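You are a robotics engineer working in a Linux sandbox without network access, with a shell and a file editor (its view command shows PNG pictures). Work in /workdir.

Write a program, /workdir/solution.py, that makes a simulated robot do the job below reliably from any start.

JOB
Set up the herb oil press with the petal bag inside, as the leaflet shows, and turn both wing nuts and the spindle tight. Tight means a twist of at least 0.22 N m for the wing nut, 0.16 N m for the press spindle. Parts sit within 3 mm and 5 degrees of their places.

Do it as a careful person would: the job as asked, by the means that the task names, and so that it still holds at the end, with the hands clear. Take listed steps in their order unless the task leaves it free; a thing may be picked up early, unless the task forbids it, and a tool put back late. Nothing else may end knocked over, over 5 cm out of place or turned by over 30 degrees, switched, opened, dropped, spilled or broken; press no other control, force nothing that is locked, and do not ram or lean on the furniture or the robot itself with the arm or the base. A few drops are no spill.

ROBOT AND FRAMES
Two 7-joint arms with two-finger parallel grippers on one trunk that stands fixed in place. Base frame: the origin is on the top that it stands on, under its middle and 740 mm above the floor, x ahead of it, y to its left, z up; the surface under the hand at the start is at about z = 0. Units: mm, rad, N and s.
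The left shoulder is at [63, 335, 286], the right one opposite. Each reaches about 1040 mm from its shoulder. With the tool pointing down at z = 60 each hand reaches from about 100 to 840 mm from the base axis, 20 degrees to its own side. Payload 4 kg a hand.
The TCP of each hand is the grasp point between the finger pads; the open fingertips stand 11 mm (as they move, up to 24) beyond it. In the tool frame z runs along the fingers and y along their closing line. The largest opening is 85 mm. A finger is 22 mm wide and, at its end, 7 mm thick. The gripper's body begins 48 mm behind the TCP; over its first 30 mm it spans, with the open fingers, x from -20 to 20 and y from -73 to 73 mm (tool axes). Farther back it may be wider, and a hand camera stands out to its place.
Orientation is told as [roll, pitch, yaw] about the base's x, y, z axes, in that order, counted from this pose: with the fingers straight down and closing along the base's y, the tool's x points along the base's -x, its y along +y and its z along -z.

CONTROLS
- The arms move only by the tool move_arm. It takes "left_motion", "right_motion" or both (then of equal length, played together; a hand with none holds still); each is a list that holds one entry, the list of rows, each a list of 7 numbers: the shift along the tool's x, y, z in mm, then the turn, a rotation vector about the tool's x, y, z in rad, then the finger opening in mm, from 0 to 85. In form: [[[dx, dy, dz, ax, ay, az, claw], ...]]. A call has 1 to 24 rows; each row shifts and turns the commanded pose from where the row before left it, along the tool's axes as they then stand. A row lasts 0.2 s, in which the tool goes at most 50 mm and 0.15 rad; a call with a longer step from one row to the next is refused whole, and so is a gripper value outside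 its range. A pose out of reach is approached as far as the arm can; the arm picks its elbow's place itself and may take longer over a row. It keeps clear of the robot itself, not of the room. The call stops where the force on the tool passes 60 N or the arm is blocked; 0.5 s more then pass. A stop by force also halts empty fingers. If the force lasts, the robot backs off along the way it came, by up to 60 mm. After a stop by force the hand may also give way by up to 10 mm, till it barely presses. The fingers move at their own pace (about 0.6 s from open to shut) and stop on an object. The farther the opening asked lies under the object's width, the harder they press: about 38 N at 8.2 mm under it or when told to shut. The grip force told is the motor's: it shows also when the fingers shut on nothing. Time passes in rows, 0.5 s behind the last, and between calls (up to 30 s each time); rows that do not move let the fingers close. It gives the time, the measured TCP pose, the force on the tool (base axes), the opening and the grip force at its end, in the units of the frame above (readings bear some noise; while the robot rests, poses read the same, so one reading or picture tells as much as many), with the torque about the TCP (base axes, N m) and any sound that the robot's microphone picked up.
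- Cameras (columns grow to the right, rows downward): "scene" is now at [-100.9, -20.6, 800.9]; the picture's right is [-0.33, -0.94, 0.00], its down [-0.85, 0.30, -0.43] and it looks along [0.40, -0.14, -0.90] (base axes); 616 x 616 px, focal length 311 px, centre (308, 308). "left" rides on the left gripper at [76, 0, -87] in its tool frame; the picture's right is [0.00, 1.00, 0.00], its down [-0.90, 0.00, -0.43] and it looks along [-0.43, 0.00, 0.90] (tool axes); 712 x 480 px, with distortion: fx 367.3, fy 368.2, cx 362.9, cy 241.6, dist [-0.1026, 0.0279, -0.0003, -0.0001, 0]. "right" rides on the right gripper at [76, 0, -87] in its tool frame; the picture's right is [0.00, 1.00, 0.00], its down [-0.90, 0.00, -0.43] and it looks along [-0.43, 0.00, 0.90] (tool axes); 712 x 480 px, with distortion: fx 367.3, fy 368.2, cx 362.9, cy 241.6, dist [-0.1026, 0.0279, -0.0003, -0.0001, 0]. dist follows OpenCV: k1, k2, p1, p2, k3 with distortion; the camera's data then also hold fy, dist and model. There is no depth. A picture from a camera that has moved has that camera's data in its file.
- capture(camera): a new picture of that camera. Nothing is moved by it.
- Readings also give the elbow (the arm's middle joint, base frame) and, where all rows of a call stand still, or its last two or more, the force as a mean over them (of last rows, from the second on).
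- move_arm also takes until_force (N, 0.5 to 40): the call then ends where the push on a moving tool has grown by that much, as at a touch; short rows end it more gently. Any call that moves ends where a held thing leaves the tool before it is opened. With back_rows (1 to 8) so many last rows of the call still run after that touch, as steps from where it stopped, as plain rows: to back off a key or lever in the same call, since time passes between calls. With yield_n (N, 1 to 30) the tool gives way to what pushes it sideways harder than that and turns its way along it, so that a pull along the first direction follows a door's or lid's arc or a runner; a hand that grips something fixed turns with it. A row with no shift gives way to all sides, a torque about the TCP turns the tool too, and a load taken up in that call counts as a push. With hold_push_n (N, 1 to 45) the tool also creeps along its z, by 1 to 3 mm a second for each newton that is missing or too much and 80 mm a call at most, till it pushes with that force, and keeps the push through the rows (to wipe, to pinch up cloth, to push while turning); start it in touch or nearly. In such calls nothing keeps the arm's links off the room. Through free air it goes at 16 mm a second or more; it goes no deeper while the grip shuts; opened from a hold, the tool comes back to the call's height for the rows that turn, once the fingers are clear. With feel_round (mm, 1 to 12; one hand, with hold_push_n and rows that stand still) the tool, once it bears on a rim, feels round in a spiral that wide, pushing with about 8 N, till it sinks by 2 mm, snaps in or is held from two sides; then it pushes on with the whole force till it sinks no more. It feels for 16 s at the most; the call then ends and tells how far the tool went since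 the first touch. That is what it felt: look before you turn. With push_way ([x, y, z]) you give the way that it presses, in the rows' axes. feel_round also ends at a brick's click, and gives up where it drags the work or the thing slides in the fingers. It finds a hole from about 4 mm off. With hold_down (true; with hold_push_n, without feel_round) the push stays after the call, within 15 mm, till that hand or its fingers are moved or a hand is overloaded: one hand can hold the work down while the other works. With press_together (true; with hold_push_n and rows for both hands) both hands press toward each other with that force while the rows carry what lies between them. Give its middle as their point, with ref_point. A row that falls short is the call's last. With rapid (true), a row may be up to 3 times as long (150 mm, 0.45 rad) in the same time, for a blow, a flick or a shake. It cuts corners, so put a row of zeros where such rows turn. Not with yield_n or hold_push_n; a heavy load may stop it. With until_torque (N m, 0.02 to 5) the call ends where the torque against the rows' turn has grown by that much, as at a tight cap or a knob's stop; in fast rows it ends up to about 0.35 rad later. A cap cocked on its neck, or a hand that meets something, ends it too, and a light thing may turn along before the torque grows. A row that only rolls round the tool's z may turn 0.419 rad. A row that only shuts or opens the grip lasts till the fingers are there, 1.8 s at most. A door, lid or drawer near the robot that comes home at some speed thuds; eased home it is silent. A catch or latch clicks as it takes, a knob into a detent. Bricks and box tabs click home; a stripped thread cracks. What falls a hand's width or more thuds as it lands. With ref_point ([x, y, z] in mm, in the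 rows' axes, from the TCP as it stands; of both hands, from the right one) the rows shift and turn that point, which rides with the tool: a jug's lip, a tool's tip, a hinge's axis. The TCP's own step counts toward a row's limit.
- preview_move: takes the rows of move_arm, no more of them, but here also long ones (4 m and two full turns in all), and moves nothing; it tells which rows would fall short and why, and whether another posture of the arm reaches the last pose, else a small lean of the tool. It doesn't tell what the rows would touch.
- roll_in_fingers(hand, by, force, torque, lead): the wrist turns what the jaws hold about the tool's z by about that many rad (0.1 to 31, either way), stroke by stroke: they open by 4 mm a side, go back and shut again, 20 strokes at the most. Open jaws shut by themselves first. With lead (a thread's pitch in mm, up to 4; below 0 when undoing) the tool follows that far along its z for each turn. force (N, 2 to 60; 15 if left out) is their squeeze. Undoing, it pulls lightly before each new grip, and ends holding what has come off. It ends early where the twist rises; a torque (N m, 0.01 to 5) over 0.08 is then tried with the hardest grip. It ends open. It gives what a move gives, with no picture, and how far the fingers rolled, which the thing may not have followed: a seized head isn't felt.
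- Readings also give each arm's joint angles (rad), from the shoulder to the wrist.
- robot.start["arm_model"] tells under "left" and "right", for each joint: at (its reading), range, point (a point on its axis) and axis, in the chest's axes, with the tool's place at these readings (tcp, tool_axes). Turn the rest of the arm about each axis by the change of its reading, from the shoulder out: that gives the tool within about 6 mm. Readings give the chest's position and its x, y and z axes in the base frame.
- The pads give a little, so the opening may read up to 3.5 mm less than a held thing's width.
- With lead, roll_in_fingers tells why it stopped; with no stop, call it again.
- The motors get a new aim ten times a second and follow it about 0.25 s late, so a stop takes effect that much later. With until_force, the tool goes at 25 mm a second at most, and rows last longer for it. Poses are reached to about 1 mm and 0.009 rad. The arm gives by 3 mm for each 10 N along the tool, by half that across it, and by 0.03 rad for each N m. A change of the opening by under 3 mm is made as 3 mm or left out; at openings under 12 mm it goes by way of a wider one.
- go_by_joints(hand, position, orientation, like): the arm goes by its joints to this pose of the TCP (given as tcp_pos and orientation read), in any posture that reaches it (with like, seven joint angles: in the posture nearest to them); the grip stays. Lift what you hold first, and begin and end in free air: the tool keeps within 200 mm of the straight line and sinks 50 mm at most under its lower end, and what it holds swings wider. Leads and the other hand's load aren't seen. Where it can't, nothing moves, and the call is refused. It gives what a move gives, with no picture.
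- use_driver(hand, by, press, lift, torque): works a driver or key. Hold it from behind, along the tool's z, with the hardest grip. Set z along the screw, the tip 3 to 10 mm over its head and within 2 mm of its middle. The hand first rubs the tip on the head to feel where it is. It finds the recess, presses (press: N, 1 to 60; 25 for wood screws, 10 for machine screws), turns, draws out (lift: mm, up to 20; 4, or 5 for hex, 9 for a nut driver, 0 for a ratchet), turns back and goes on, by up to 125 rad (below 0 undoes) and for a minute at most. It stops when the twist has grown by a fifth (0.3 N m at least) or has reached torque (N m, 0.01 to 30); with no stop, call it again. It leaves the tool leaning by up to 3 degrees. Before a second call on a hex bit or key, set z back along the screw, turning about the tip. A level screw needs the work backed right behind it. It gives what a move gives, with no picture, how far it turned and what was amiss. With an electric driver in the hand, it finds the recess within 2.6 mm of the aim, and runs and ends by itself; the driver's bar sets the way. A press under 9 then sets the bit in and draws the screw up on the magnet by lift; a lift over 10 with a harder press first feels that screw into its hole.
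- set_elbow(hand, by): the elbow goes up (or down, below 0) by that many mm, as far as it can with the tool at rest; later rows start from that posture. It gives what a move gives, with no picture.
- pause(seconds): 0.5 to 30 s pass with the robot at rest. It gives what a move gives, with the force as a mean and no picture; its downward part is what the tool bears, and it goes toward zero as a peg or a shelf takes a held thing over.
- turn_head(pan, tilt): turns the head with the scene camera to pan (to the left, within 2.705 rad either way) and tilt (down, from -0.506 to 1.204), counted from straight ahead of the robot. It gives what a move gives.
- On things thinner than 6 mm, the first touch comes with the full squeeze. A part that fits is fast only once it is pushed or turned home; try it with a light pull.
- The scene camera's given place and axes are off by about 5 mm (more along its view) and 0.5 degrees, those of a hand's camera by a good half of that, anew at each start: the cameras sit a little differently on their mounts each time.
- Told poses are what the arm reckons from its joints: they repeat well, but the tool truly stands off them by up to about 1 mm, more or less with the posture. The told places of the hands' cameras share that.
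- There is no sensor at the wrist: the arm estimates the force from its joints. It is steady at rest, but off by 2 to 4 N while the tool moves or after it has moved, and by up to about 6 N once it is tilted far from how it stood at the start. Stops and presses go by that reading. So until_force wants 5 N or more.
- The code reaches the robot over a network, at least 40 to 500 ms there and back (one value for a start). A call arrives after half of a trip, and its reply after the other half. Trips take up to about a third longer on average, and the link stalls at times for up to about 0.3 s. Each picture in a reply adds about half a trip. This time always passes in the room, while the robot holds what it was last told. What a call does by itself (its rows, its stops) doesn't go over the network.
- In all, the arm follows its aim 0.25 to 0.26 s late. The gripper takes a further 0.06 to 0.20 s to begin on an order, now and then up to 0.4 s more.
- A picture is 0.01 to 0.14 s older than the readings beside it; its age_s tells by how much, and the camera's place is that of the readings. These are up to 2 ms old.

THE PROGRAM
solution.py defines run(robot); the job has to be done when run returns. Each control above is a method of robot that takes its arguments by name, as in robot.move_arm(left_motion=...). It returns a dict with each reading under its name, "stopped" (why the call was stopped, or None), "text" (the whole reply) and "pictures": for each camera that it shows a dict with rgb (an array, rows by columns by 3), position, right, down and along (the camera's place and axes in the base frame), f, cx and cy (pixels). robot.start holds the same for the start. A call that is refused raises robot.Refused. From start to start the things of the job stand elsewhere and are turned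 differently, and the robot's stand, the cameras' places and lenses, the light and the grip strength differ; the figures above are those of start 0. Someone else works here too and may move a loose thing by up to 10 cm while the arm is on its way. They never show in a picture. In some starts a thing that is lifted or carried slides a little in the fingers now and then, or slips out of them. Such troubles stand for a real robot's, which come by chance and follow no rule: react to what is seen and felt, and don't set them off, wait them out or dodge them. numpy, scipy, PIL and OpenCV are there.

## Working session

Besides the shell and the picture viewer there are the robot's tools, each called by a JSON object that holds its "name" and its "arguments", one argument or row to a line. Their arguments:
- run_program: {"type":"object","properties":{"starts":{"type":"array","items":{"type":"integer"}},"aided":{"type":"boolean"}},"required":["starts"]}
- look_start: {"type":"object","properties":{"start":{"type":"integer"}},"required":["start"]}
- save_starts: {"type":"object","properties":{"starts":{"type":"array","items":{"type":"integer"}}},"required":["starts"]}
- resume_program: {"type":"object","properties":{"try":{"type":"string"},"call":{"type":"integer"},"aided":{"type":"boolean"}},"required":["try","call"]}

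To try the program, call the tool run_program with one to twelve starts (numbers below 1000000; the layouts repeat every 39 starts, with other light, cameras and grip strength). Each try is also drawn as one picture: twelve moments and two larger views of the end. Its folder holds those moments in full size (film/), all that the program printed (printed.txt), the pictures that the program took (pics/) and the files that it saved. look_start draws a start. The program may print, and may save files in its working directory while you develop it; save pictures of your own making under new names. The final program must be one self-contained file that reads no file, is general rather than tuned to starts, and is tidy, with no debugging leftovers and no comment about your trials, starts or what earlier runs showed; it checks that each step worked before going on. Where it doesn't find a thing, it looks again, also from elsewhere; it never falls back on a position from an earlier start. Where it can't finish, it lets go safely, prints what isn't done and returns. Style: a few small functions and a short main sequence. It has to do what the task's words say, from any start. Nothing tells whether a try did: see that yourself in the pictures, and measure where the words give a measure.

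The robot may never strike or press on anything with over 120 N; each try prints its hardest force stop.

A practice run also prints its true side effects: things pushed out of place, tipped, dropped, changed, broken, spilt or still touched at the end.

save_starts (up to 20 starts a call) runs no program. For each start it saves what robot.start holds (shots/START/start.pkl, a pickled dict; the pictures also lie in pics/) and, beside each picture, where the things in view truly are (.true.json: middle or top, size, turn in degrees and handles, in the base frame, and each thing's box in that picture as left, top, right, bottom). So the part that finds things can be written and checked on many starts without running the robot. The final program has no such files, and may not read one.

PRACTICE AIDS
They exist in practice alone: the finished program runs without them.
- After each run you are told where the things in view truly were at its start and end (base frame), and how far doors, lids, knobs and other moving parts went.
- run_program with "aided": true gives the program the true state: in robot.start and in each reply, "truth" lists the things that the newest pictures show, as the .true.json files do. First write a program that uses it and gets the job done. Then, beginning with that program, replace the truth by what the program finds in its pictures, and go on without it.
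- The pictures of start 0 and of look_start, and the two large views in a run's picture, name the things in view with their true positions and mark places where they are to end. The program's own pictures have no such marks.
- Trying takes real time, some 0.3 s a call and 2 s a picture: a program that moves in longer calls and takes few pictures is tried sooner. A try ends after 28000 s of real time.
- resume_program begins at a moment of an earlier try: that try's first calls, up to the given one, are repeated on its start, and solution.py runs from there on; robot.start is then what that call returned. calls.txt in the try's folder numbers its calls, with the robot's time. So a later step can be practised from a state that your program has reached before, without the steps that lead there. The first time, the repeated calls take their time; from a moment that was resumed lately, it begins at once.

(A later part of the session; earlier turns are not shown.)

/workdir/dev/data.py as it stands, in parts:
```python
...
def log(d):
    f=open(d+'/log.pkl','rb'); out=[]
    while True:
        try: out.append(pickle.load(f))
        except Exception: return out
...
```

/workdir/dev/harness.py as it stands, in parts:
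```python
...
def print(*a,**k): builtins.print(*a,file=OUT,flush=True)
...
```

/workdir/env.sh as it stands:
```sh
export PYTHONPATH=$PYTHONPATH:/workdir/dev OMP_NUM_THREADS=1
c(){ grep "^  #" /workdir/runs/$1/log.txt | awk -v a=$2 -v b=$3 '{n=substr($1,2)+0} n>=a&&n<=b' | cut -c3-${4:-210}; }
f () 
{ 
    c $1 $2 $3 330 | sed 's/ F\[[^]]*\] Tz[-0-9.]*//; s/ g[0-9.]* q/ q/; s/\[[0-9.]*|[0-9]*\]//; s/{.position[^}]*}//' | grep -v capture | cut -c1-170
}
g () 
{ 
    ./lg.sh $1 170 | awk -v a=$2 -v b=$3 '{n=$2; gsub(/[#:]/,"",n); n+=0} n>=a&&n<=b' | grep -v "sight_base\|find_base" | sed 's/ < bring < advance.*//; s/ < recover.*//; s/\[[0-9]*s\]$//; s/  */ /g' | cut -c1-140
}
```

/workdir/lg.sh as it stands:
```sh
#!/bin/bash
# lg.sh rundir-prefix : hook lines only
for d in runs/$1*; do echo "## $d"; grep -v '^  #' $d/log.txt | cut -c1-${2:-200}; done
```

{"name": "run_program", "arguments": {
  "starts": [63,64,67,68,70,71,73,75,76,77,87,90],
  "aided": true
}}

```text
start 63: the program ran to its end; ended at 1031 s after 501 calls; force stops 0; side effects: none; picture: runs/036_start63/film.png
truly, at the start (base frame, mm): press base middle [238.0, -48.0, 70.0], turned -90.0 degrees; drip dish middle [197.0, 204.0, 22.0], turned -90.0 degrees; perforated cylinder middle [207.0, 304.0, 41.0], turned -90.0 degrees; petal bag middle [350.0, 197.0, 27.0], turned -62.0 degrees; wooden piston middle [368.0, 331.0, 32.0], turned 125.0 degrees; crossbar middle [333.0, -458.0, 13.0], turned 176.0 degrees; spacer sleeve middle [375.0, -395.0, 34.0], turned 54.0 degrees; spacer sleeve middle [267.0, -378.0, 34.0], turned -17.0 degrees; wing nut middle [188.0, -328.0, 21.0], turned 0.0 degrees; wing nut middle [356.0, -241.0, 18.0], turned -14.0 degrees; press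 spindle middle [354.0, -325.0, 25.0], turned -171.0 degrees; press leaflet middle [524.0, -44.0, 133.0], turned -90.0 degrees; screw board middle [273.0, -328.0, 19.0], turned -90.0 degrees; dish board middle [257.0, 244.0, 5.0], turned -90.0 degrees
truly, at the end (base frame, mm): press base middle [238.0, -48.0, 70.0], turned -90.0 degrees; drip dish middle [238.0, -48.0, 25.0], turned -45.0 degrees; perforated cylinder middle [238.0, -48.0, 48.0], turned -44.0 degrees; wooden piston middle [237.0, -48.0, 81.0], turned 60.0 degrees; crossbar middle [238.0, -48.0, 117.0], turned -90.0 degrees; spacer sleeve middle [238.0, -118.0, 85.0], turned 108.0 degrees; spacer sleeve middle [239.0, 22.0, 85.0], turned 56.0 degrees; wing nut middle [238.0, -118.0, 136.0], turned -77.0 degrees; wing nut middle [238.0, 22.0, 136.0], turned 12.0 degrees; press spindle middle [238.0, -48.0, 147.0], turned -15.0 degrees; desk fan plug middle [636.0, 660.0, 290.0], turned -90.0 degrees
The press is set up; both wing nuts and the spindle are tight.

start 64: the program ran to its end; ended at 1420 s after 655 calls; force stops 0; side effects: none; picture: runs/036_start64/film.png
truly, at the start (base frame, mm): press base middle [238.0, -148.0, 70.0], turned -90.0 degrees; drip dish middle [178.0, 93.0, 22.0], turned -98.0 degrees; perforated cylinder middle [202.0, 190.0, 41.0], turned -98.0 degrees; petal bag middle [322.0, 24.0, 27.0], turned 76.0 degrees; wooden piston middle [311.0, 140.0, 32.0], turned -149.0 degrees; crossbar middle [331.0, -508.0, 23.0], turned 161.0 degrees; spacer sleeve middle [402.0, -282.0, 9.0], turned -175.0 degrees; spacer sleeve middle [397.0, -436.0, 34.0], turned -138.0 degrees; wing nut middle [322.0, -323.0, 18.0], turned -96.0 degrees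; press spindle middle [358.0, -388.0, 51.0], turned -180.0 degrees; press leaflet middle [528.0, -148.0, 133.0], turned -90.0 degrees; dish board middle [243.0, 124.0, 5.0], turned -98.0 degrees; screw board middle [273.0, -428.0, 19.0], turned -90.0 degrees
truly, at the end (base frame, mm): press base middle [238.0, -148.0, 70.0], turned -90.0 degrees; drip dish middle [239.0, -148.0, 25.0], turned -69.0 degrees; perforated cylinder middle [238.0, -147.0, 48.0], turned -38.0 degrees; wooden piston middle [238.0, -146.0, 81.0], turned -164.0 degrees; crossbar middle [238.0, -148.0, 117.0], turned -90.0 degrees; spacer sleeve middle [238.0, -78.0, 85.0], turned 101.0 degrees; spacer sleeve middle [238.0, -218.0, 85.0], turned -73.0 degrees; wing nut middle [238.0, -218.0, 136.0], turned -101.0 degrees; wing nut middle [238.0, -78.0, 136.0], turned 102.0 degrees; press spindle middle [238.0, -148.0, 147.0], turned -117.0 degrees; desk fan plug middle [636.0, 560.0, 290.0], turned -90.0 degrees; desk fan cord middle [371.0, 603.0, 171.0]; press leaflet middle [528.0, -148.0, 133.0], turned -90.0 degrees
The press is set up; both wing nuts and the spindle are tight.

start 67: the program ran to its end; ended at 1116 s after 502 calls; force stops 0; side effects: none; picture: runs/036_start67/film.png
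truly, at the start (base frame, mm): press base middle [238.0, -48.0, 70.0], turned -90.0 degrees; drip dish middle [213.0, 192.0, 22.0], turned -90.0 degrees; perforated cylinder middle [223.0, 292.0, 41.0], turned -90.0 degrees; petal bag middle [308.0, 223.0, 27.0], turned -176.0 degrees; wooden piston middle [348.0, 317.0, 32.0], turned -59.0 degrees; crossbar middle [336.0, -440.0, 23.0], turned -147.0 degrees; spacer sleeve middle [203.0, -281.0, 34.0], turned -91.0 degrees; spacer sleeve middle [301.0, -204.0, 9.0], turned 3.0 degrees; wing nut middle [193.0, -356.0, 21.0], turned -1.0 degrees; wing nut middle [278.0, -357.0, 21.0], turned -1.0 degrees; press spindle middle [351.0, -294.0, 25.0], turned 68.0 degrees; press leaflet middle [533.0, -136.0, 133.0], turned -89.0 degrees; screw board middle [278.0, -357.0, 19.0], turned -91.0 degrees
truly, at the end (base frame, mm): press base middle [238.0, -48.0, 70.0], turned -90.0 degrees; drip dish middle [238.0, -49.0, 25.0], turned -19.0 degrees; perforated cylinder middle [238.0, -49.0, 48.0], turned -137.0 degrees; wooden piston middle [239.0, -49.0, 81.0], turned -120.0 degrees; crossbar middle [238.0, -47.0, 117.0], turned -90.0 degrees; spacer sleeve middle [238.0, -118.0, 85.0], turned -171.0 degrees; spacer sleeve middle [238.0, 21.0, 85.0], turned 165.0 degrees; wing nut middle [238.0, 22.0, 136.0], turned -80.0 degrees; wing nut middle [238.0, -118.0, 136.0], turned 3.0 degrees; press spindle middle [238.0, -47.0, 147.0], turned 161.0 degrees; desk fan plug middle [636.0, 660.0, 290.0], turned -90.0 degrees; press leaflet middle [533.0, -136.0, 133.0], turned -89.0 degrees
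The press is set up; both wing nuts and the spindle are tight.

start 68: the program ran to its end; ended at 1075 s after 601 calls; force stops 0; side effects: none; picture: runs/036_start68/film.png
truly, at the start (base frame, mm): press base middle [238.0, -148.0, 70.0], turned -90.0 degrees; drip dish middle [180.0, 98.0, 22.0], turned -98.0 degrees; perforated cylinder middle [380.0, 166.0, 41.0], turned 81.0 degrees; petal bag middle [306.0, 44.0, 27.0], turned 100.0 degrees; wooden piston middle [306.0, 212.0, 32.0], turned 4.0 degrees; crossbar middle [273.0, -508.0, 24.0], turned 0.0 degrees; spacer sleeve middle [198.0, -353.0, 34.0], turned -90.0 degrees; spacer sleeve middle [391.0, -315.0, 34.0], turned -147.0 degrees; wing nut middle [327.0, -449.0, 18.0], turned -102.0 degrees; wing nut middle [388.0, -457.0, 18.0], turned -104.0 degrees; press spindle middle [320.0, -364.0, 25.0], turned 30.0 degrees; press leaflet middle [528.0, -148.0, 133.0], turned -90.0 degrees; screw board middle [273.0, -428.0, 19.0], turned -90.0 degrees
truly, at the end (base frame, mm): press base middle [238.0, -148.0, 70.0], turned -90.0 degrees; drip dish middle [239.0, -147.0, 25.0], turned -54.0 degrees; perforated cylinder middle [239.0, -148.0, 48.0], turned 16.0 degrees; wooden piston middle [239.0, -149.0, 81.0], turned -37.0 degrees; crossbar middle [238.0, -147.0, 117.0], turned 90.0 degrees; wing nut middle [333.0, 37.0, 17.0], turned 17.0 degrees; wing nut middle [238.0, -218.0, 136.0], turned 98.0 degrees; press spindle middle [321.0, -367.0, 25.0], turned 0.0 degrees; press leaflet middle [528.0, -148.0, 133.0], turned -90.0 degrees; dish board middle [240.0, 133.0, 5.0], turned -98.0 degrees; screw board middle [273.0, -428.0, 19.0], turned -90.0 degrees
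Stopped because the left arm has no clear way. Not done: a wing nut onto a post, tight; the spindle into the crossbar, tight.

start 70: the program ran to its end; ended at 1095 s after 450 calls; force stops 0; side effects: none; picture: runs/036_start70/film.png
truly, at the start (base frame, mm): press base middle [238.0, -148.0, 70.0], turned -90.0 degrees; drip dish middle [183.0, 90.0, 22.0], turned -89.0 degrees; perforated cylinder middle [285.0, 185.0, 41.0], turned 82.0 degrees; petal bag middle [348.0, 71.0, 27.0], turned 16.0 degrees; wooden piston middle [368.0, 145.0, 32.0], turned -74.0 degrees; crossbar middle [319.0, -545.0, 23.0], turned -24.0 degrees; spacer sleeve middle [362.0, -327.0, 34.0], turned -92.0 degrees; spacer sleeve middle [401.0, -350.0, 34.0], turned -80.0 degrees; wing nut middle [307.0, -330.0, 18.0], turned 145.0 degrees; press spindle middle [420.0, -405.0, 21.0], turned 13.0 degrees; press leaflet middle [528.0, -148.0, 133.0], turned -90.0 degrees; screw board middle [278.0, -432.0, 19.0], turned -91.0 degrees; dish board middle [242.0, 132.0, 5.0], turned -89.0 degrees
truly, at the end (base frame, mm): press base middle [238.0, -148.0, 70.0], turned -90.0 degrees; drip dish middle [237.0, -148.0, 25.0], turned -28.0 degrees; perforated cylinder middle [237.0, -149.0, 48.0], turned 52.0 degrees; petal bag middle [237.0, -147.0, 40.0], turned 19.0 degrees; wooden piston middle [237.0, -148.0, 81.0], turned -87.0 degrees; crossbar middle [237.0, -149.0, 117.0], turned 90.0 degrees; spacer sleeve middle [237.0, -218.0, 85.0], turned -57.0 degrees; spacer sleeve middle [238.0, -79.0, 85.0], turned -34.0 degrees; wing nut middle [237.0, -218.0, 136.0], turned -110.0 degrees; wing nut middle [238.0, -78.0, 136.0], turned 165.0 degrees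; press spindle middle [237.0, -149.0, 147.0], turned -60.0 degrees; desk fan plug middle [636.0, 560.0, 290.0], turned -90.0 degrees; desk fan cord middle [371.0, 603.0, 171.0]; press leaflet middle [528.0, -148.0, 133.0], turned -90.0 degrees
The press is set up; both wing nuts and the spindle are tight.

start 71: the program ran to its end; ended at 1057 s after 509 calls; force stops 0; side effects: none; picture: runs/036_start71/film.png
truly, at the start (base frame, mm): press base middle [238.0, -148.0, 70.0], turned -90.0 degrees; drip dish middle [186.0, 83.0, 22.0], turned -92.0 degrees; perforated cylinder middle [200.0, 182.0, 41.0], turned -92.0 degrees; petal bag middle [291.0, 32.0, 27.0], turned 31.0 degrees; wooden piston middle [379.0, 116.0, 32.0], turned -16.0 degrees; crossbar middle [273.0, -508.0, 24.0], turned 0.0 degrees; spacer sleeve middle [371.0, -458.0, 34.0], turned -85.0 degrees; spacer sleeve middle [319.0, -369.0, 34.0], turned -141.0 degrees; wing nut middle [188.0, -428.0, 21.0], turned 0.0 degrees; wing nut middle [286.0, -561.0, 9.0], turned 137.0 degrees; press spindle middle [295.0, -268.0, 16.0], turned 112.0 degrees; press leaflet middle [526.0, -152.0, 133.0], turned -91.0 degrees; screw board middle [273.0, -428.0, 19.0], turned -90.0 degrees; dish board middle [247.0, 120.0, 5.0], turned -92.0 degrees
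truly, at the end (base frame, mm): press base middle [238.0, -148.0, 70.0], turned -90.0 degrees; drip dish middle [238.0, -148.0, 25.0], turned -73.0 degrees; perforated cylinder middle [238.0, -147.0, 48.0], turned -36.0 degrees; wooden piston middle [237.0, -146.0, 81.0], turned -18.0 degrees; crossbar middle [238.0, -148.0, 117.0], turned 90.0 degrees; spacer sleeve middle [238.0, -218.0, 85.0], turned -13.0 degrees; spacer sleeve middle [238.0, -78.0, 85.0], turned -86.0 degrees; wing nut middle [238.0, -218.0, 136.0], turned -89.0 degrees; wing nut middle [238.0, -78.0, 136.0], turned -90.0 degrees; press spindle middle [238.0, -148.0, 147.0], turned -165.0 degrees; desk fan plug middle [636.0, 560.0, 290.0], turned -90.0 degrees; desk fan cord middle [371.0, 603.0, 171.0]; press leaflet middle [526.0, -152.0, 133.0], turned -91.0 degrees
The press is set up; both wing nuts and the spindle are tight.

start 73: the program ran to its end; ended at 1380 s after 610 calls; force stops 0; side effects: none; picture: runs/036_start73/film.png
truly, at the start (base frame, mm): press base middle [238.0, -148.0, 70.0], turned -90.0 degrees; drip dish middle [197.0, 84.0, 22.0], turned -87.0 degrees; perforated cylinder middle [202.0, 184.0, 41.0], turned -87.0 degrees; petal bag middle [306.0, 162.0, 27.0], turned 129.0 degrees; wooden piston middle [370.0, 242.0, 32.0], turned -176.0 degrees; crossbar middle [365.0, -537.0, 20.0], turned -162.0 degrees; spacer sleeve middle [349.0, -331.0, 34.0], turned 166.0 degrees; spacer sleeve middle [387.0, -340.0, 34.0], turned -126.0 degrees; wing nut middle [184.0, -436.0, 21.0], turned 0.0 degrees; wing nut middle [359.0, -469.0, 18.0], turned 159.0 degrees; press spindle middle [315.0, -392.0, 25.0], turned 161.0 degrees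; press leaflet middle [524.0, -137.0, 133.0], turned -89.0 degrees; screw board middle [269.0, -435.0, 19.0], turned -90.0 degrees; dish board middle [255.0, 127.0, 5.0], turned -87.0 degrees
truly, at the end (base frame, mm): press base middle [238.0, -148.0, 70.0], turned -90.0 degrees; drip dish middle [239.0, -148.0, 25.0], turned -74.0 degrees; perforated cylinder middle [239.0, -148.0, 48.0], turned -104.0 degrees; wooden piston middle [238.0, -148.0, 81.0], turned 124.0 degrees; crossbar middle [238.0, -148.0, 117.0], turned -90.0 degrees; spacer sleeve middle [239.0, -78.0, 85.0], turned -146.0 degrees; spacer sleeve middle [238.0, -218.0, 85.0], turned -92.0 degrees; wing nut middle [238.0, -218.0, 136.0], turned -96.0 degrees; wing nut middle [238.0, -78.0, 136.0], turned 103.0 degrees; press spindle middle [238.0, -148.0, 147.0], turned -25.0 degrees; desk fan plug middle [636.0, 560.0, 290.0], turned -90.0 degrees; desk fan cord middle [371.0, 603.0, 171.0]; press leaflet middle [524.0, -137.0, 133.0], turned -89.0 degrees
The press is set up; both wing nuts and the spindle are tight.

start 75: the program ran to its end; ended at 1090 s after 488 calls; force stops 0; side effects: none; picture: runs/036_start75/film.png
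truly, at the start (base frame, mm): press base middle [238.0, -48.0, 70.0], turned -90.0 degrees; drip dish middle [206.0, 196.0, 22.0], turned -89.0 degrees; perforated cylinder middle [214.0, 297.0, 41.0], turned -89.0 degrees; petal bag middle [380.0, 105.0, 23.0], turned -97.0 degrees; wooden piston middle [384.0, 321.0, 32.0], turned 75.0 degrees; crossbar middle [357.0, -447.0, 15.0], turned -163.0 degrees; spacer sleeve middle [391.0, -230.0, 34.0], turned 113.0 degrees; spacer sleeve middle [330.0, -231.0, 34.0], turned -176.0 degrees; wing nut middle [192.0, -329.0, 21.0], turned 2.0 degrees; wing nut middle [320.0, -336.0, 18.0], turned 116.0 degrees; press spindle middle [415.0, -315.0, 21.0], turned 18.0 degrees; press leaflet middle [528.0, -48.0, 133.0], turned -90.0 degrees; screw board middle [277.0, -326.0, 19.0], turned -88.0 degrees; dish board middle [265.0, 238.0, 5.0], turned -89.0 degrees
truly, at the end (base frame, mm): press base middle [238.0, -48.0, 70.0], turned -90.0 degrees; drip dish middle [239.0, -49.0, 25.0], turned -88.0 degrees; perforated cylinder middle [238.0, -50.0, 48.0], turned -75.0 degrees; wooden piston middle [237.0, -50.0, 81.0], turned 19.0 degrees; crossbar middle [238.0, -48.0, 117.0], turned -90.0 degrees; spacer sleeve middle [238.0, -119.0, 85.0], turned 142.0 degrees; spacer sleeve middle [238.0, 22.0, 85.0], turned -130.0 degrees; wing nut middle [238.0, -118.0, 136.0], turned -90.0 degrees; wing nut middle [239.0, 22.0, 136.0], turned -29.0 degrees; press spindle middle [238.0, -48.0, 147.0], turned 21.0 degrees; desk fan plug middle [636.0, 660.0, 290.0], turned -90.0 degrees
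The press is set up; both wing nuts and the spindle are tight.

start 76: the program ran to its end; ended at 1302 s after 649 calls; force stops 0; side effects: none; picture: runs/036_start76/film.png
truly, at the start (base frame, mm): press base middle [238.0, -148.0, 70.0], turned -90.0 degrees; drip dish middle [191.0, 106.0, 22.0], turned -97.0 degrees; perforated cylinder middle [213.0, 204.0, 41.0], turned -97.0 degrees; petal bag middle [364.0, 60.0, 27.0], turned 85.0 degrees; wooden piston middle [353.0, 175.0, 32.0], turned 13.0 degrees; crossbar middle [273.0, -508.0, 24.0], turned 0.0 degrees; spacer sleeve middle [290.0, -458.0, 34.0], turned -54.0 degrees; spacer sleeve middle [273.0, -353.0, 34.0], turned -90.0 degrees; wing nut middle [376.0, -454.0, 18.0], turned -162.0 degrees; wing nut middle [336.0, -330.0, 18.0], turned -2.0 degrees; press spindle middle [302.0, -407.0, 25.0], turned -118.0 degrees; press leaflet middle [528.0, -159.0, 133.0], turned -90.0 degrees; screw board middle [273.0, -428.0, 19.0], turned -90.0 degrees; dish board middle [256.0, 139.0, 5.0], turned -97.0 degrees
truly, at the end (base frame, mm): press base middle [238.0, -148.0, 70.0], turned -90.0 degrees; drip dish middle [238.0, -147.0, 25.0], turned -48.0 degrees; perforated cylinder middle [238.0, -147.0, 48.0], turned -119.0 degrees; wooden piston middle [239.0, -147.0, 81.0], turned -4.0 degrees; crossbar middle [238.0, -149.0, 117.0], turned 90.0 degrees; spacer sleeve middle [238.0, -78.0, 85.0], turned 25.0 degrees; spacer sleeve middle [238.0, -218.0, 85.0], turned -50.0 degrees; wing nut middle [238.0, -78.0, 136.0], turned -131.0 degrees; wing nut middle [238.0, -218.0, 136.0], turned 136.0 degrees; press spindle middle [238.0, -149.0, 147.0], turned 16.0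 degrees; desk fan plug middle [636.0, 560.0, 290.0], turned -90.0 degrees; desk fan cord middle [371.0, 603.0, 171.0]; press leaflet middle [528.0, -159.0, 133.0], turned -90.0 degrees
The press is set up; both wing nuts and the spindle are tight.

start 77: the program ran to its end; ended at 1447 s after 687 calls; force stops 0; side effects: none; picture: runs/036_start77/film.png
truly, at the start (base frame, mm): press base middle [238.0, -48.0, 70.0], turned -90.0 degrees; drip dish middle [213.0, 192.0, 22.0], turned -90.0 degrees; perforated cylinder middle [223.0, 292.0, 41.0], turned -90.0 degrees; petal bag middle [350.0, 383.0, 23.0], turned -56.0 degrees; wooden piston middle [359.0, 149.0, 32.0], turned 67.0 degrees; crossbar middle [274.0, -409.0, 24.0], turned -2.0 degrees; spacer sleeve middle [304.0, -214.0, 34.0], turned -26.0 degrees; spacer sleeve middle [400.0, -226.0, 34.0], turned -54.0 degrees; wing nut middle [192.0, -326.0, 21.0], turned -2.0 degrees; wing nut middle [347.0, -218.0, 18.0], turned 94.0 degrees; press spindle middle [439.0, -331.0, 20.0], turned 36.0 degrees; press leaflet middle [528.0, -48.0, 133.0], turned -90.0 degrees; screw board middle [277.0, -329.0, 19.0], turned -92.0 degrees
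truly, at the end (base frame, mm): press base middle [238.0, -48.0, 70.0], turned -90.0 degrees; drip dish middle [238.0, -48.0, 25.0], turned -15.0 degrees; perforated cylinder middle [238.0, -48.0, 48.0], turned -135.0 degrees; wooden piston middle [237.0, -47.0, 81.0], turned 37.0 degrees; crossbar middle [238.0, -48.0, 117.0], turned 90.0 degrees; spacer sleeve middle [238.0, 21.0, 85.0], turned 14.0 degrees; spacer sleeve middle [238.0, -117.0, 85.0], turned -24.0 degrees; wing nut middle [238.0, -118.0, 136.0], turned -96.0 degrees; wing nut middle [238.0, 22.0, 136.0], turned -21.0 degrees; press spindle middle [238.0, -48.0, 147.0], turned -165.0 degrees; desk fan plug middle [636.0, 660.0, 290.0], turned -90.0 degrees
The press is set up; both wing nuts and the spindle are tight.

start 87: the program ran to its end; ended at 1255 s after 611 calls; force stops 0; side effects: none; picture: runs/036_start87/film.png
truly, at the start (base frame, mm): press base middle [238.0, 52.0, 70.0], turned -90.0 degrees; drip dish middle [216.0, 303.0, 22.0], turned -88.0 degrees; perforated cylinder middle [354.0, 367.0, 41.0], turned 85.0 degrees; petal bag middle [305.0, 449.0, 27.0], turned -72.0 degrees; wooden piston middle [416.0, 458.0, 30.0], turned 48.0 degrees; crossbar middle [276.0, -310.0, 24.0], turned 4.0 degrees; spacer sleeve middle [398.0, -277.0, 34.0], turned -135.0 degrees; spacer sleeve middle [315.0, -380.0, 9.0], turned 14.0 degrees; wing nut middle [186.0, -235.0, 21.0], turned 4.0 degrees; wing nut middle [298.0, -262.0, 18.0], turned -158.0 degrees; press spindle middle [349.0, -147.0, 25.0], turned -170.0 degrees; press leaflet middle [528.0, 52.0, 133.0], turned -90.0 degrees; screw board middle [271.0, -230.0, 19.0], turned -86.0 degrees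; dish board middle [274.0, 344.0, 5.0], turned -88.0 degrees
truly, at the end (base frame, mm): press base middle [238.0, 52.0, 70.0], turned -90.0 degrees; drip dish middle [238.0, 52.0, 25.0], turned -59.0 degrees; perforated cylinder middle [238.0, 51.0, 48.0], turned 27.0 degrees; wooden piston middle [239.0, 51.0, 81.0], turned -16.0 degrees; crossbar middle [238.0, 52.0, 117.0], turned 90.0 degrees; spacer sleeve middle [238.0, -18.0, 85.0], turned -71.0 degrees; spacer sleeve middle [238.0, 121.0, 85.0], turned -125.0 degrees; wing nut middle [238.0, -18.0, 136.0], turned -46.0 degrees; wing nut middle [238.0, 122.0, 136.0], turned -151.0 degrees; press spindle middle [238.0, 52.0, 147.0], turned 146.0 degrees
The press is set up; both wing nuts and the spindle are tight.

start 90: the program ran to its end; ended at 1291 s after 658 calls; force stops 0; side effects: none; picture: runs/036_start90/film.png
truly, at the start (base frame, mm): press base middle [238.0, -48.0, 70.0], turned -90.0 degrees; drip dish middle [210.0, 194.0, 22.0], turned -90.0 degrees; perforated cylinder middle [221.0, 294.0, 41.0], turned -90.0 degrees; petal bag middle [376.0, 166.0, 27.0], turned 5.0 degrees; wooden piston middle [321.0, 317.0, 32.0], turned 83.0 degrees; crossbar middle [334.0, -378.0, 23.0], turned -170.0 degrees; spacer sleeve middle [395.0, -200.0, 34.0], turned -32.0 degrees; spacer sleeve middle [279.0, -223.0, 34.0], turned -92.0 degrees; wing nut middle [191.0, -295.0, 21.0], turned -2.0 degrees; wing nut middle [419.0, -291.0, 13.0], turned -39.0 degrees; press spindle middle [319.0, -252.0, 25.0], turned -94.0 degrees; press leaflet middle [528.0, -48.0, 133.0], turned -90.0 degrees; screw board middle [276.0, -298.0, 19.0], turned -92.0 degrees; dish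 board middle [271.0, 234.0, 5.0], turned -90.0 degrees
truly, at the end (base frame, mm): press base middle [238.0, -48.0, 70.0], turned -90.0 degrees; drip dish middle [239.0, -48.0, 25.0], turned -18.0 degrees; perforated cylinder middle [240.0, -47.0, 48.0], turned 28.0 degrees; wooden piston middle [239.0, -48.0, 81.0], turned 25.0 degrees; crossbar middle [238.0, -47.0, 117.0], turned -90.0 degrees; spacer sleeve middle [238.0, -118.0, 85.0], turned -14.0 degrees; spacer sleeve middle [239.0, 22.0, 85.0], turned -56.0 degrees; wing nut middle [238.0, -118.0, 136.0], turned -99.0 degrees; wing nut middle [238.0, 22.0, 136.0], turned 125.0 degrees; press spindle middle [238.0, -47.0, 147.0], turned 38.0 degrees; desk fan plug middle [636.0, 660.0, 290.0], turned -90.0 degrees
The press is set up; both wing nuts and the spindle are tight.
```

```bash
cd /workdir; . ./env.sh; ./lg.sh 036 130 | grep "^##\|TROUBLE" | cut -c1-150 | uniq -f2 -c | cut -c5-; g 036_start68 400 520 | cut -c1-130 | head -30
```

```text
  2 ## runs/036_start63
  1 TROUBLE #379: the nut does not go in @ lower < set_down < bring < advance < carry_out
  1 TROUBLE #450: the fingers did not get the nut @ pick < bring < advance < carry_out
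  1 ## runs/036_start67
  1 TROUBLE #84: the cylinder is not where it was @ inspect < bring < advance < carry_out
  1 ## runs/036_start68
  1 TROUBLE #293: the right arm did not get through: stopped in row 4 (right hand): the held thing left the tool; the commanded pose i
  1 TROUBLE #356: the right arm did not get through: stopped in row 3 (right hand): the held thing left the tool; the commanded pose i
  1 TROUBLE #410: the nut is not where it was @ inspect < bring < advance < carry_out
  1 TROUBLE #560: the left arm did not get through: stopped in row 4 (left hand): the held thing left the tool; the commanded pose is 
  9 TROUBLE #565: the left arm has no clear way @ way < travel < go < views_round < find_base < recover < carry_out
  2 TROUBLE #599: the left arm has no clear way @ way < travel < go < clear_hands < _run_code < _run_module_as_main
  3 ## runs/036_start70
  1 TROUBLE #330: the nut has tilted in the fingers @ check_grasp < set_down < bring < advance < carry_out
  2 ## runs/036_start75
  1 TROUBLE #88: the cylinder is not where it was @ inspect < bring < advance < carry_out
  1 ## runs/036_start77
  3 TROUBLE #346: the fingers did not get the nut @ pick < bring < advance < carry_out
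  1 ## runs/036_start87
  1 TROUBLE #346: the right arm did not get through: stopped in row 10 (right hand): the held thing left the tool; the commanded pose 
  1 TROUBLE #403: the right arm did not get through: stopped in row 4 (right hand): the held thing left the tool; the commanded pose i
  1 ## runs/036_start90
  1 TROUBLE #102: the left arm did not get through: stopped in row 5 (left hand): the held thing left the tool; the commanded pose is 
  1 TROUBLE #456: the right arm did not get through: stopped in row 5 (right hand): the held thing left the tool; the commanded pose i
look_again #406 nut[ 326 -450 19] spi[ 320 -365 25] nut[292 63 22] 
next_move #406 nut fit 5 right w18/34 tilt 9>0 to [ 237. -220. 132.] 
TROUBLE #410: the nut is not where it was @ inspect
look_again #460 nut[ 326 -450 19] spi[ 320 -365 25] nut[310 152 21] 
next_move #460 nut fit 8 right w18/34 tilt 3>0 to [ 237. -220. 132.] 
inspect #464 nut [310. 152. 21.] err[-0.3 -1.3 -0.4] t0/0 moved 0.9 sup 0.84 
next_move #464 nut fit 6 right w18/34 tilt 0>0 to [ 237. -220. 132.] 
pick #471 op 18.1 [310. 152. 65.] err[ 0.6 -0.2 -0.1] t0/0 
check_grasp #473 [ 236. -219. 182.] err[-0.5 -1.5 -1. ] t0/1 sup 0.88 SLID [ 0. -0. -0.] [ 0. 0. -0.] 
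lower #478 calls 5 off [ 0.6 0.1 -0.5] F[-0.2 1.6 1. ] [ 238. -219. 143.] err[-0.2 -0.9 0. ] t0/0 
confirm #481 [ 237. -219. 143.] err[-0.6 -1.2 0.1] t0/0 local [-0.3 0.4 0. ] 
twist_rises #516 True calls 4 T 0.53 
turn_nut #517 calls 33 
confirm #519 [ 237. -220. 136.] err[-0.7 -1.8 -0.5] t0/0 local [0.1 0.2 0. ] 
carry_out #519 ==== nut done t=959.8 real=1152 
next_move #519 nut shift 33 right w18/34 tilt 17>17 to [320. 44. 18.] 
```

```bash
cd /workdir; . ./env.sh; g 036_start68 270 406 | cut -c1-130; g 036_start68 520 566 | cut -c1-130; f 036_start68 553 566 | cut -c1-140; grep -n "held thing left" runs/036_start68/log.txt | head -1 | cut -c1-400
```

```text
inspect #276 nut [332. 50. 18.] err[ 0.5 0.3 -0.2] t89/90 moved 5.3 sup 0.82 
next_move #276 nut stand 21 right w41.5/57.5 tilt 44>45 to [330. 50. 9.] 
pick #292 op 42.2 [332. 51. 63.] err[-1.1 0. -0.4] t89/90 
TROUBLE #293: the right arm did not get through: stopped in row 4 (right hand): the held thing left the tool; the commanded pose i
look_again #343 nut[ 326 -450 19] spi[ 320 -365 25] nut[284 50 19] 
next_move #343 nut shift 30 right w41.5/57.5 tilt 1>0 to [264. 60. 18.] 
inspect #347 nut [283. 48. 19.] err[-1.5 -1.8 1.5] t88/90 moved 1.8 sup 0.82 
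next_move #347 nut shift 29 right w41.5/57.5 tilt 2>0 to [264. 60. 18.] 
TROUBLE #356: the right arm did not get through: stopped in row 3 (right hand): the held thing left the tool; the commanded pose i
look_again #406 nut[ 326 -450 19] spi[ 320 -365 25] nut[292 63 22] 
next_move #406 nut fit 5 right w18/34 tilt 9>0 to [ 237. -220. 132.] 
inspect #525 nut [ 327. -451. 19.] err[ 0.5 -0.1 1. ] t89/90 moved 1.5 sup 0.86 
next_move #525 nut shift 30 right w18/34 tilt 7>7 to [327. 61. 18.] 
pick #533 op 18.9 [ 326. -451. 64.] err[-0.3 1. 0.4] t89/90 
check_grasp #536 [329. 51. 47.] err[-0.6 -0.1 0.4] t90/90 sup 0.78 SLID [ 0. 0. -0.] [-0. 0. 0.] 
lower #540 calls 4 off [0.2 0.7 1.5] F[0. 0. 0.5] [330. 51. 19.] err[-0.8 -0.3 1.2] t90/90 
next_move #542 nut stand 21 left w41.5/57.5 tilt 45>45 to [330. 110. 9.] 
inspect #552 nut [332. 51. 19.] err[ 1.2 -0.3 0.8] t87/90 moved 2.0 sup 0.84 
next_move #552 nut stand 21 left w41.5/57.5 tilt 50>38 to [330. 50. 9.] 
TROUBLE #560: the left arm did not get through: stopped in row 4 (left hand): the held thing left the tool; the commanded pose is 
#553 t1029.2 l set_elbow {'by': 100.93} p[330.8,39.0,66.8] o[0.002,0.0,-1.576] op/85.1 q[0.9,0.6,0.1,2.0,-0.1,0.6,-2.3]   
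#554 t1032.0 l 11  p[352.0,5.7,66.8] o[-0.213,0.859,-1.452] op57.5/58.1 q[1.1,1.2,0.3,0.9,-0.0,1.9,-2.6]   
#556 t1032.9 l 1  p[344.8,19.8,52.7] o[-0.185,0.866,-1.447] op57.5/58.1 q[1.1,1.2,0.3,1.0,0.0,1.8,-2.6]   
#557 t1034.5 l 5 {'until_force': 8} p[338.2,37.3,37.2] o[-0.187,0.867,-1.457] op57.5/58.1 q[1.1,1.2,0.3,1.1,0.0,1.7,-2.6]   
#558 t1035.2 l 1  p[338.5,37.3,36.4] o[-0.185,0.866,-1.457] op57.5/58.1 q[1.1,1.2,0.3,1.1,0.0,1.7,-2.6]   
#559 t1036.4 l 1  p[338.5,37.3,36.2] o[-0.185,0.866,-1.457] op31.5/42.5 q[1.1,1.2,0.3,1.1,0.0,1.7,-2.6]   
#560 t1037.6 l 4  p[338.7,36.6,81.1] o[-0.183,0.864,-1.455] op31.5/31.1 q[1.1,1.1,0.3,1.1,0.0,1.8,-2.6] stopped in row 4 (left hand): the he
#561 t1038.6 l 1  p[338.5,36.8,81.0] o[-0.185,0.864,-1.455] op51.5/52.2 q[1.1,1.1,0.3,1.1,0.0,1.8,-2.6]   
#562 t1039.7 l 1  p[338.5,36.8,80.9] o[-0.185,0.864,-1.455] op60.2/59.9 q[1.1,1.1,0.3,1.1,0.0,1.8,-2.6]   
#563 t1040.9 l 3  p[350.6,4.0,109.9] o[-0.183,0.864,-1.455] op60.2/59.9 q[1.1,1.2,0.3,0.9,0.0,1.9,-2.6]   
#564 t1042.6 r 1  p[463.1,-334.5,449.0] o[-0.002,0.0,-3.14] op36.1/35.9 q[0.0,0.2,0.1,1.1,-0.0,1.8,0.0]   
#565 t1043.3 r 1  p[463.2,-334.5,449.0] o[-0.002,0.0,-3.14] op36.1/35.9 q[0.0,0.2,0.1,1.1,-0.0,1.8,0.0]   
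#566 t1044.6 l 1  p[350.6,4.0,109.7] o[-0.185,0.864,-1.455] op67.9/68.1 q[1.1,1.2,0.3,0.9,0.0,1.9,-2.6]   
376:  #293 t518.9 r 14  p[337.6,37.3,124.7] o[0.012,-0.775,1.911] F[1.2,0.8,0.4] Tz0.21 op31.5/31.4 g0.0 q[0.7,0.6,0.3,2.1,-1.3,1.0,-0.6] stopped in row 4 (right hand): the held thing left the tool; the commanded pose is now the measured one  [1.7|651]
```

```bash
cd /workdir; . ./env.sh; cat > /tmp/n1.py <<'E'
from replay import *
L=log('/workdir/runs/036_start68')
for t in L[555][2]['truth']:
    if 'nut' in t['name']: print(t)
E
python3 /tmp/n1.py; sed -n 1,60p dev/hooks.py | cut -c1-260
```

```text
{'name': 'wing nut', 'centre': [331.0, 51.0, 18.0], 'size': [42.0, 18.0, 23.0], 'yaw': 16.0, 'tilt': 90, 'foot_top_z': [4.0, 32.0]}
{'name': 'wing nut', 'centre': [238.0, -218.0, 136.0], 'size': [42.0, 18.0, 23.0], 'yaw': 98.0, 'tilt': 0, 'foot_top_z': [124.0, 147.0]}


import sys, time, traceback, pickle, builtins; sys.path.insert(0,'/workdir/dev')
from harness import Log, print as say
from data import KIND
cv2.setNumThreads(1)
np.set_printoptions(precision=1,suppress=True,linewidth=200)
G=globals(); R=[None]; ROOM=[None]
def vs(thing,frame=None):
    tr=[t for t in R[0].truth or [] if KIND.get(t['name'])==thing.kind]; th=thing if frame is None else thing.at(frame)
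    tilt=np.degrees(np.arccos(np.clip(th.pose[2,2],-1,1)))
    if not tr: return f'{th.middle} t{tilt:.0f}'
    t=min(tr,key=lambda t:np.linalg.norm(th.middle-t['centre']))
    return f"{th.middle.round()} err{th.middle-t['centre']} t{tilt:.0f}/{t['tilt']:.0f}"
def hook(name,after=None,before=None):
    f=G[name]
    def g(*a,**k):
        t=time.process_time(); b=before(*a,**k) if before else None
        r=f(*a,**k)
        try:
            m=after(r,b,*a,**k) if after else ''
            if m is not None: say(f'{name} #{R[0].n} {m} [{time.process_time()-t:.0f}s]')
        except Exception: say(traceback.format_exc())
        return r
    G[name]=g
def ready(room,b,*a):
    ROOM[0]=room
    return ' '.join(f'{t.kind[:3]}{t.middle.round().astype(int)}' for t in room.loose(*PARTS))+' mounts '+str([np.r_[a.mount[:3,3],np.degrees(rotation(a.mount))] for a in room.arms])
hook('get_ready',ready)
hook('next_move',lambda m,b,*a: f"{m.load.thing.kind} {m.purpose} {m.cost:.0f} {m.load.arm.name} w{m.load.hold.width}/{m.load.opening} tilt {np.degrees(lean(m.load.origin@m.load.grasp)):.0f}>{np.degrees(lean(m.place@m.load.grasp)):.0f} to {m.place[:3,3].round(
hook('inspect',lambda v,b,room,arm,th: f'{th.kind} {vs(th)} moved {np.linalg.norm(b-th.middle):.1f} sup {support(th,v,room.obstacles(th)):.2f}',lambda room,arm,th: th.middle)
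hook('pick',lambda r,b,room,load,v: f'op {load.arm.load.opening} {vs(load.thing,load.arm.tool@inverse(load.arm.load.grasp))}')
hook('check_grasp',lambda r,b,room,arm,v: f'{vs(arm.load.thing)} sup {support(arm.load.thing,[v],room.obstacles(arm.load.thing)):.2f}'+(f' SLID {(inverse(b)@arm.load.grasp)[:3,3]} {np.degrees(rotation(inverse(b)@arm.load.grasp))}' if b is not arm.load.grasp el
hook('sight_base',lambda r,b,room,v: f'{vs(room.base)} by {room.base.middle-b} sup {support(room.base,[v],room.obstacles(room.base)):.2f}',lambda room,v: room.base.middle)
hook('lower',lambda r,b,room,arm,place,mouth: f'calls {R[0].n-b} off {(arm.tool@inverse(arm.load.grasp))[:3,3]-place[:3,3]} F{arm.read("force")} {vs(arm.load.thing,arm.tool@inverse(arm.load.grasp))}',lambda *a: R[0].n)
hook('confirm',lambda r,b,room,arm,th,step,h: f'{vs(th)} local {(inverse(place_for(room,step,h))@th.pose)[:3,3]}')
hook('turn_nut',lambda r,b,*a: f'calls {R[0].n-b}',lambda *a: R[0].n)
hook('put_aside',lambda r,b,*a: '')
hook('twist_rises',lambda r,b,arm: f'{r} calls {R[0].n-b} T {arm.read("torque")[2]:.2f}',lambda arm: R[0].n)
hook('turn_spindle',lambda r,b,arm,p: f'calls {R[0].n-b}',lambda *a: R[0].n)
hook('look_again',lambda r,b,room,*a: ' '.join(f'{t.kind[:3]}{t.middle.round().astype(int)}' for t in room.loose(*PARTS)))
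hook('find_base',lambda r,b,room: vs(room.base))
def dump(room,step):
    pickle.dump(dict(n=R[0].n,step=STEPS.index(step),things=[(t.kind,t.pose,t in room.fitted) for t in room.things],walls=(room.back,room.right,room.left),mounts=[a.mount for a in room.arms],openings=[a.opening for a in room.arms],start={k:v for k,v in R[0].st
hook('advance',lambda *a: None,dump)
hook('carry_out',lambda r,b,room,step: f"==== {step.kind} done t={R[0].last['time_s']} real={time.time()-R[0].t0:.0f}")
_init=Trouble.__init__
def _told(self,*a):
    _init(self,*a); say(f'TROUBLE #{R[0].n}: {a[0]} @',' < '.join(f.name for f in traceback.extract_stack()[-2:-12:-1] if f.name not in ('g','run','<module>'))[:90])
Trouble.__init__=_told
_run=run
def run(robot):
    R[0]=Log(robot)
    try: _run(R[0])
    except Exception: say(traceback.format_exc()); builtins.print('CRASH',traceback.format_exc()[-300:])
```

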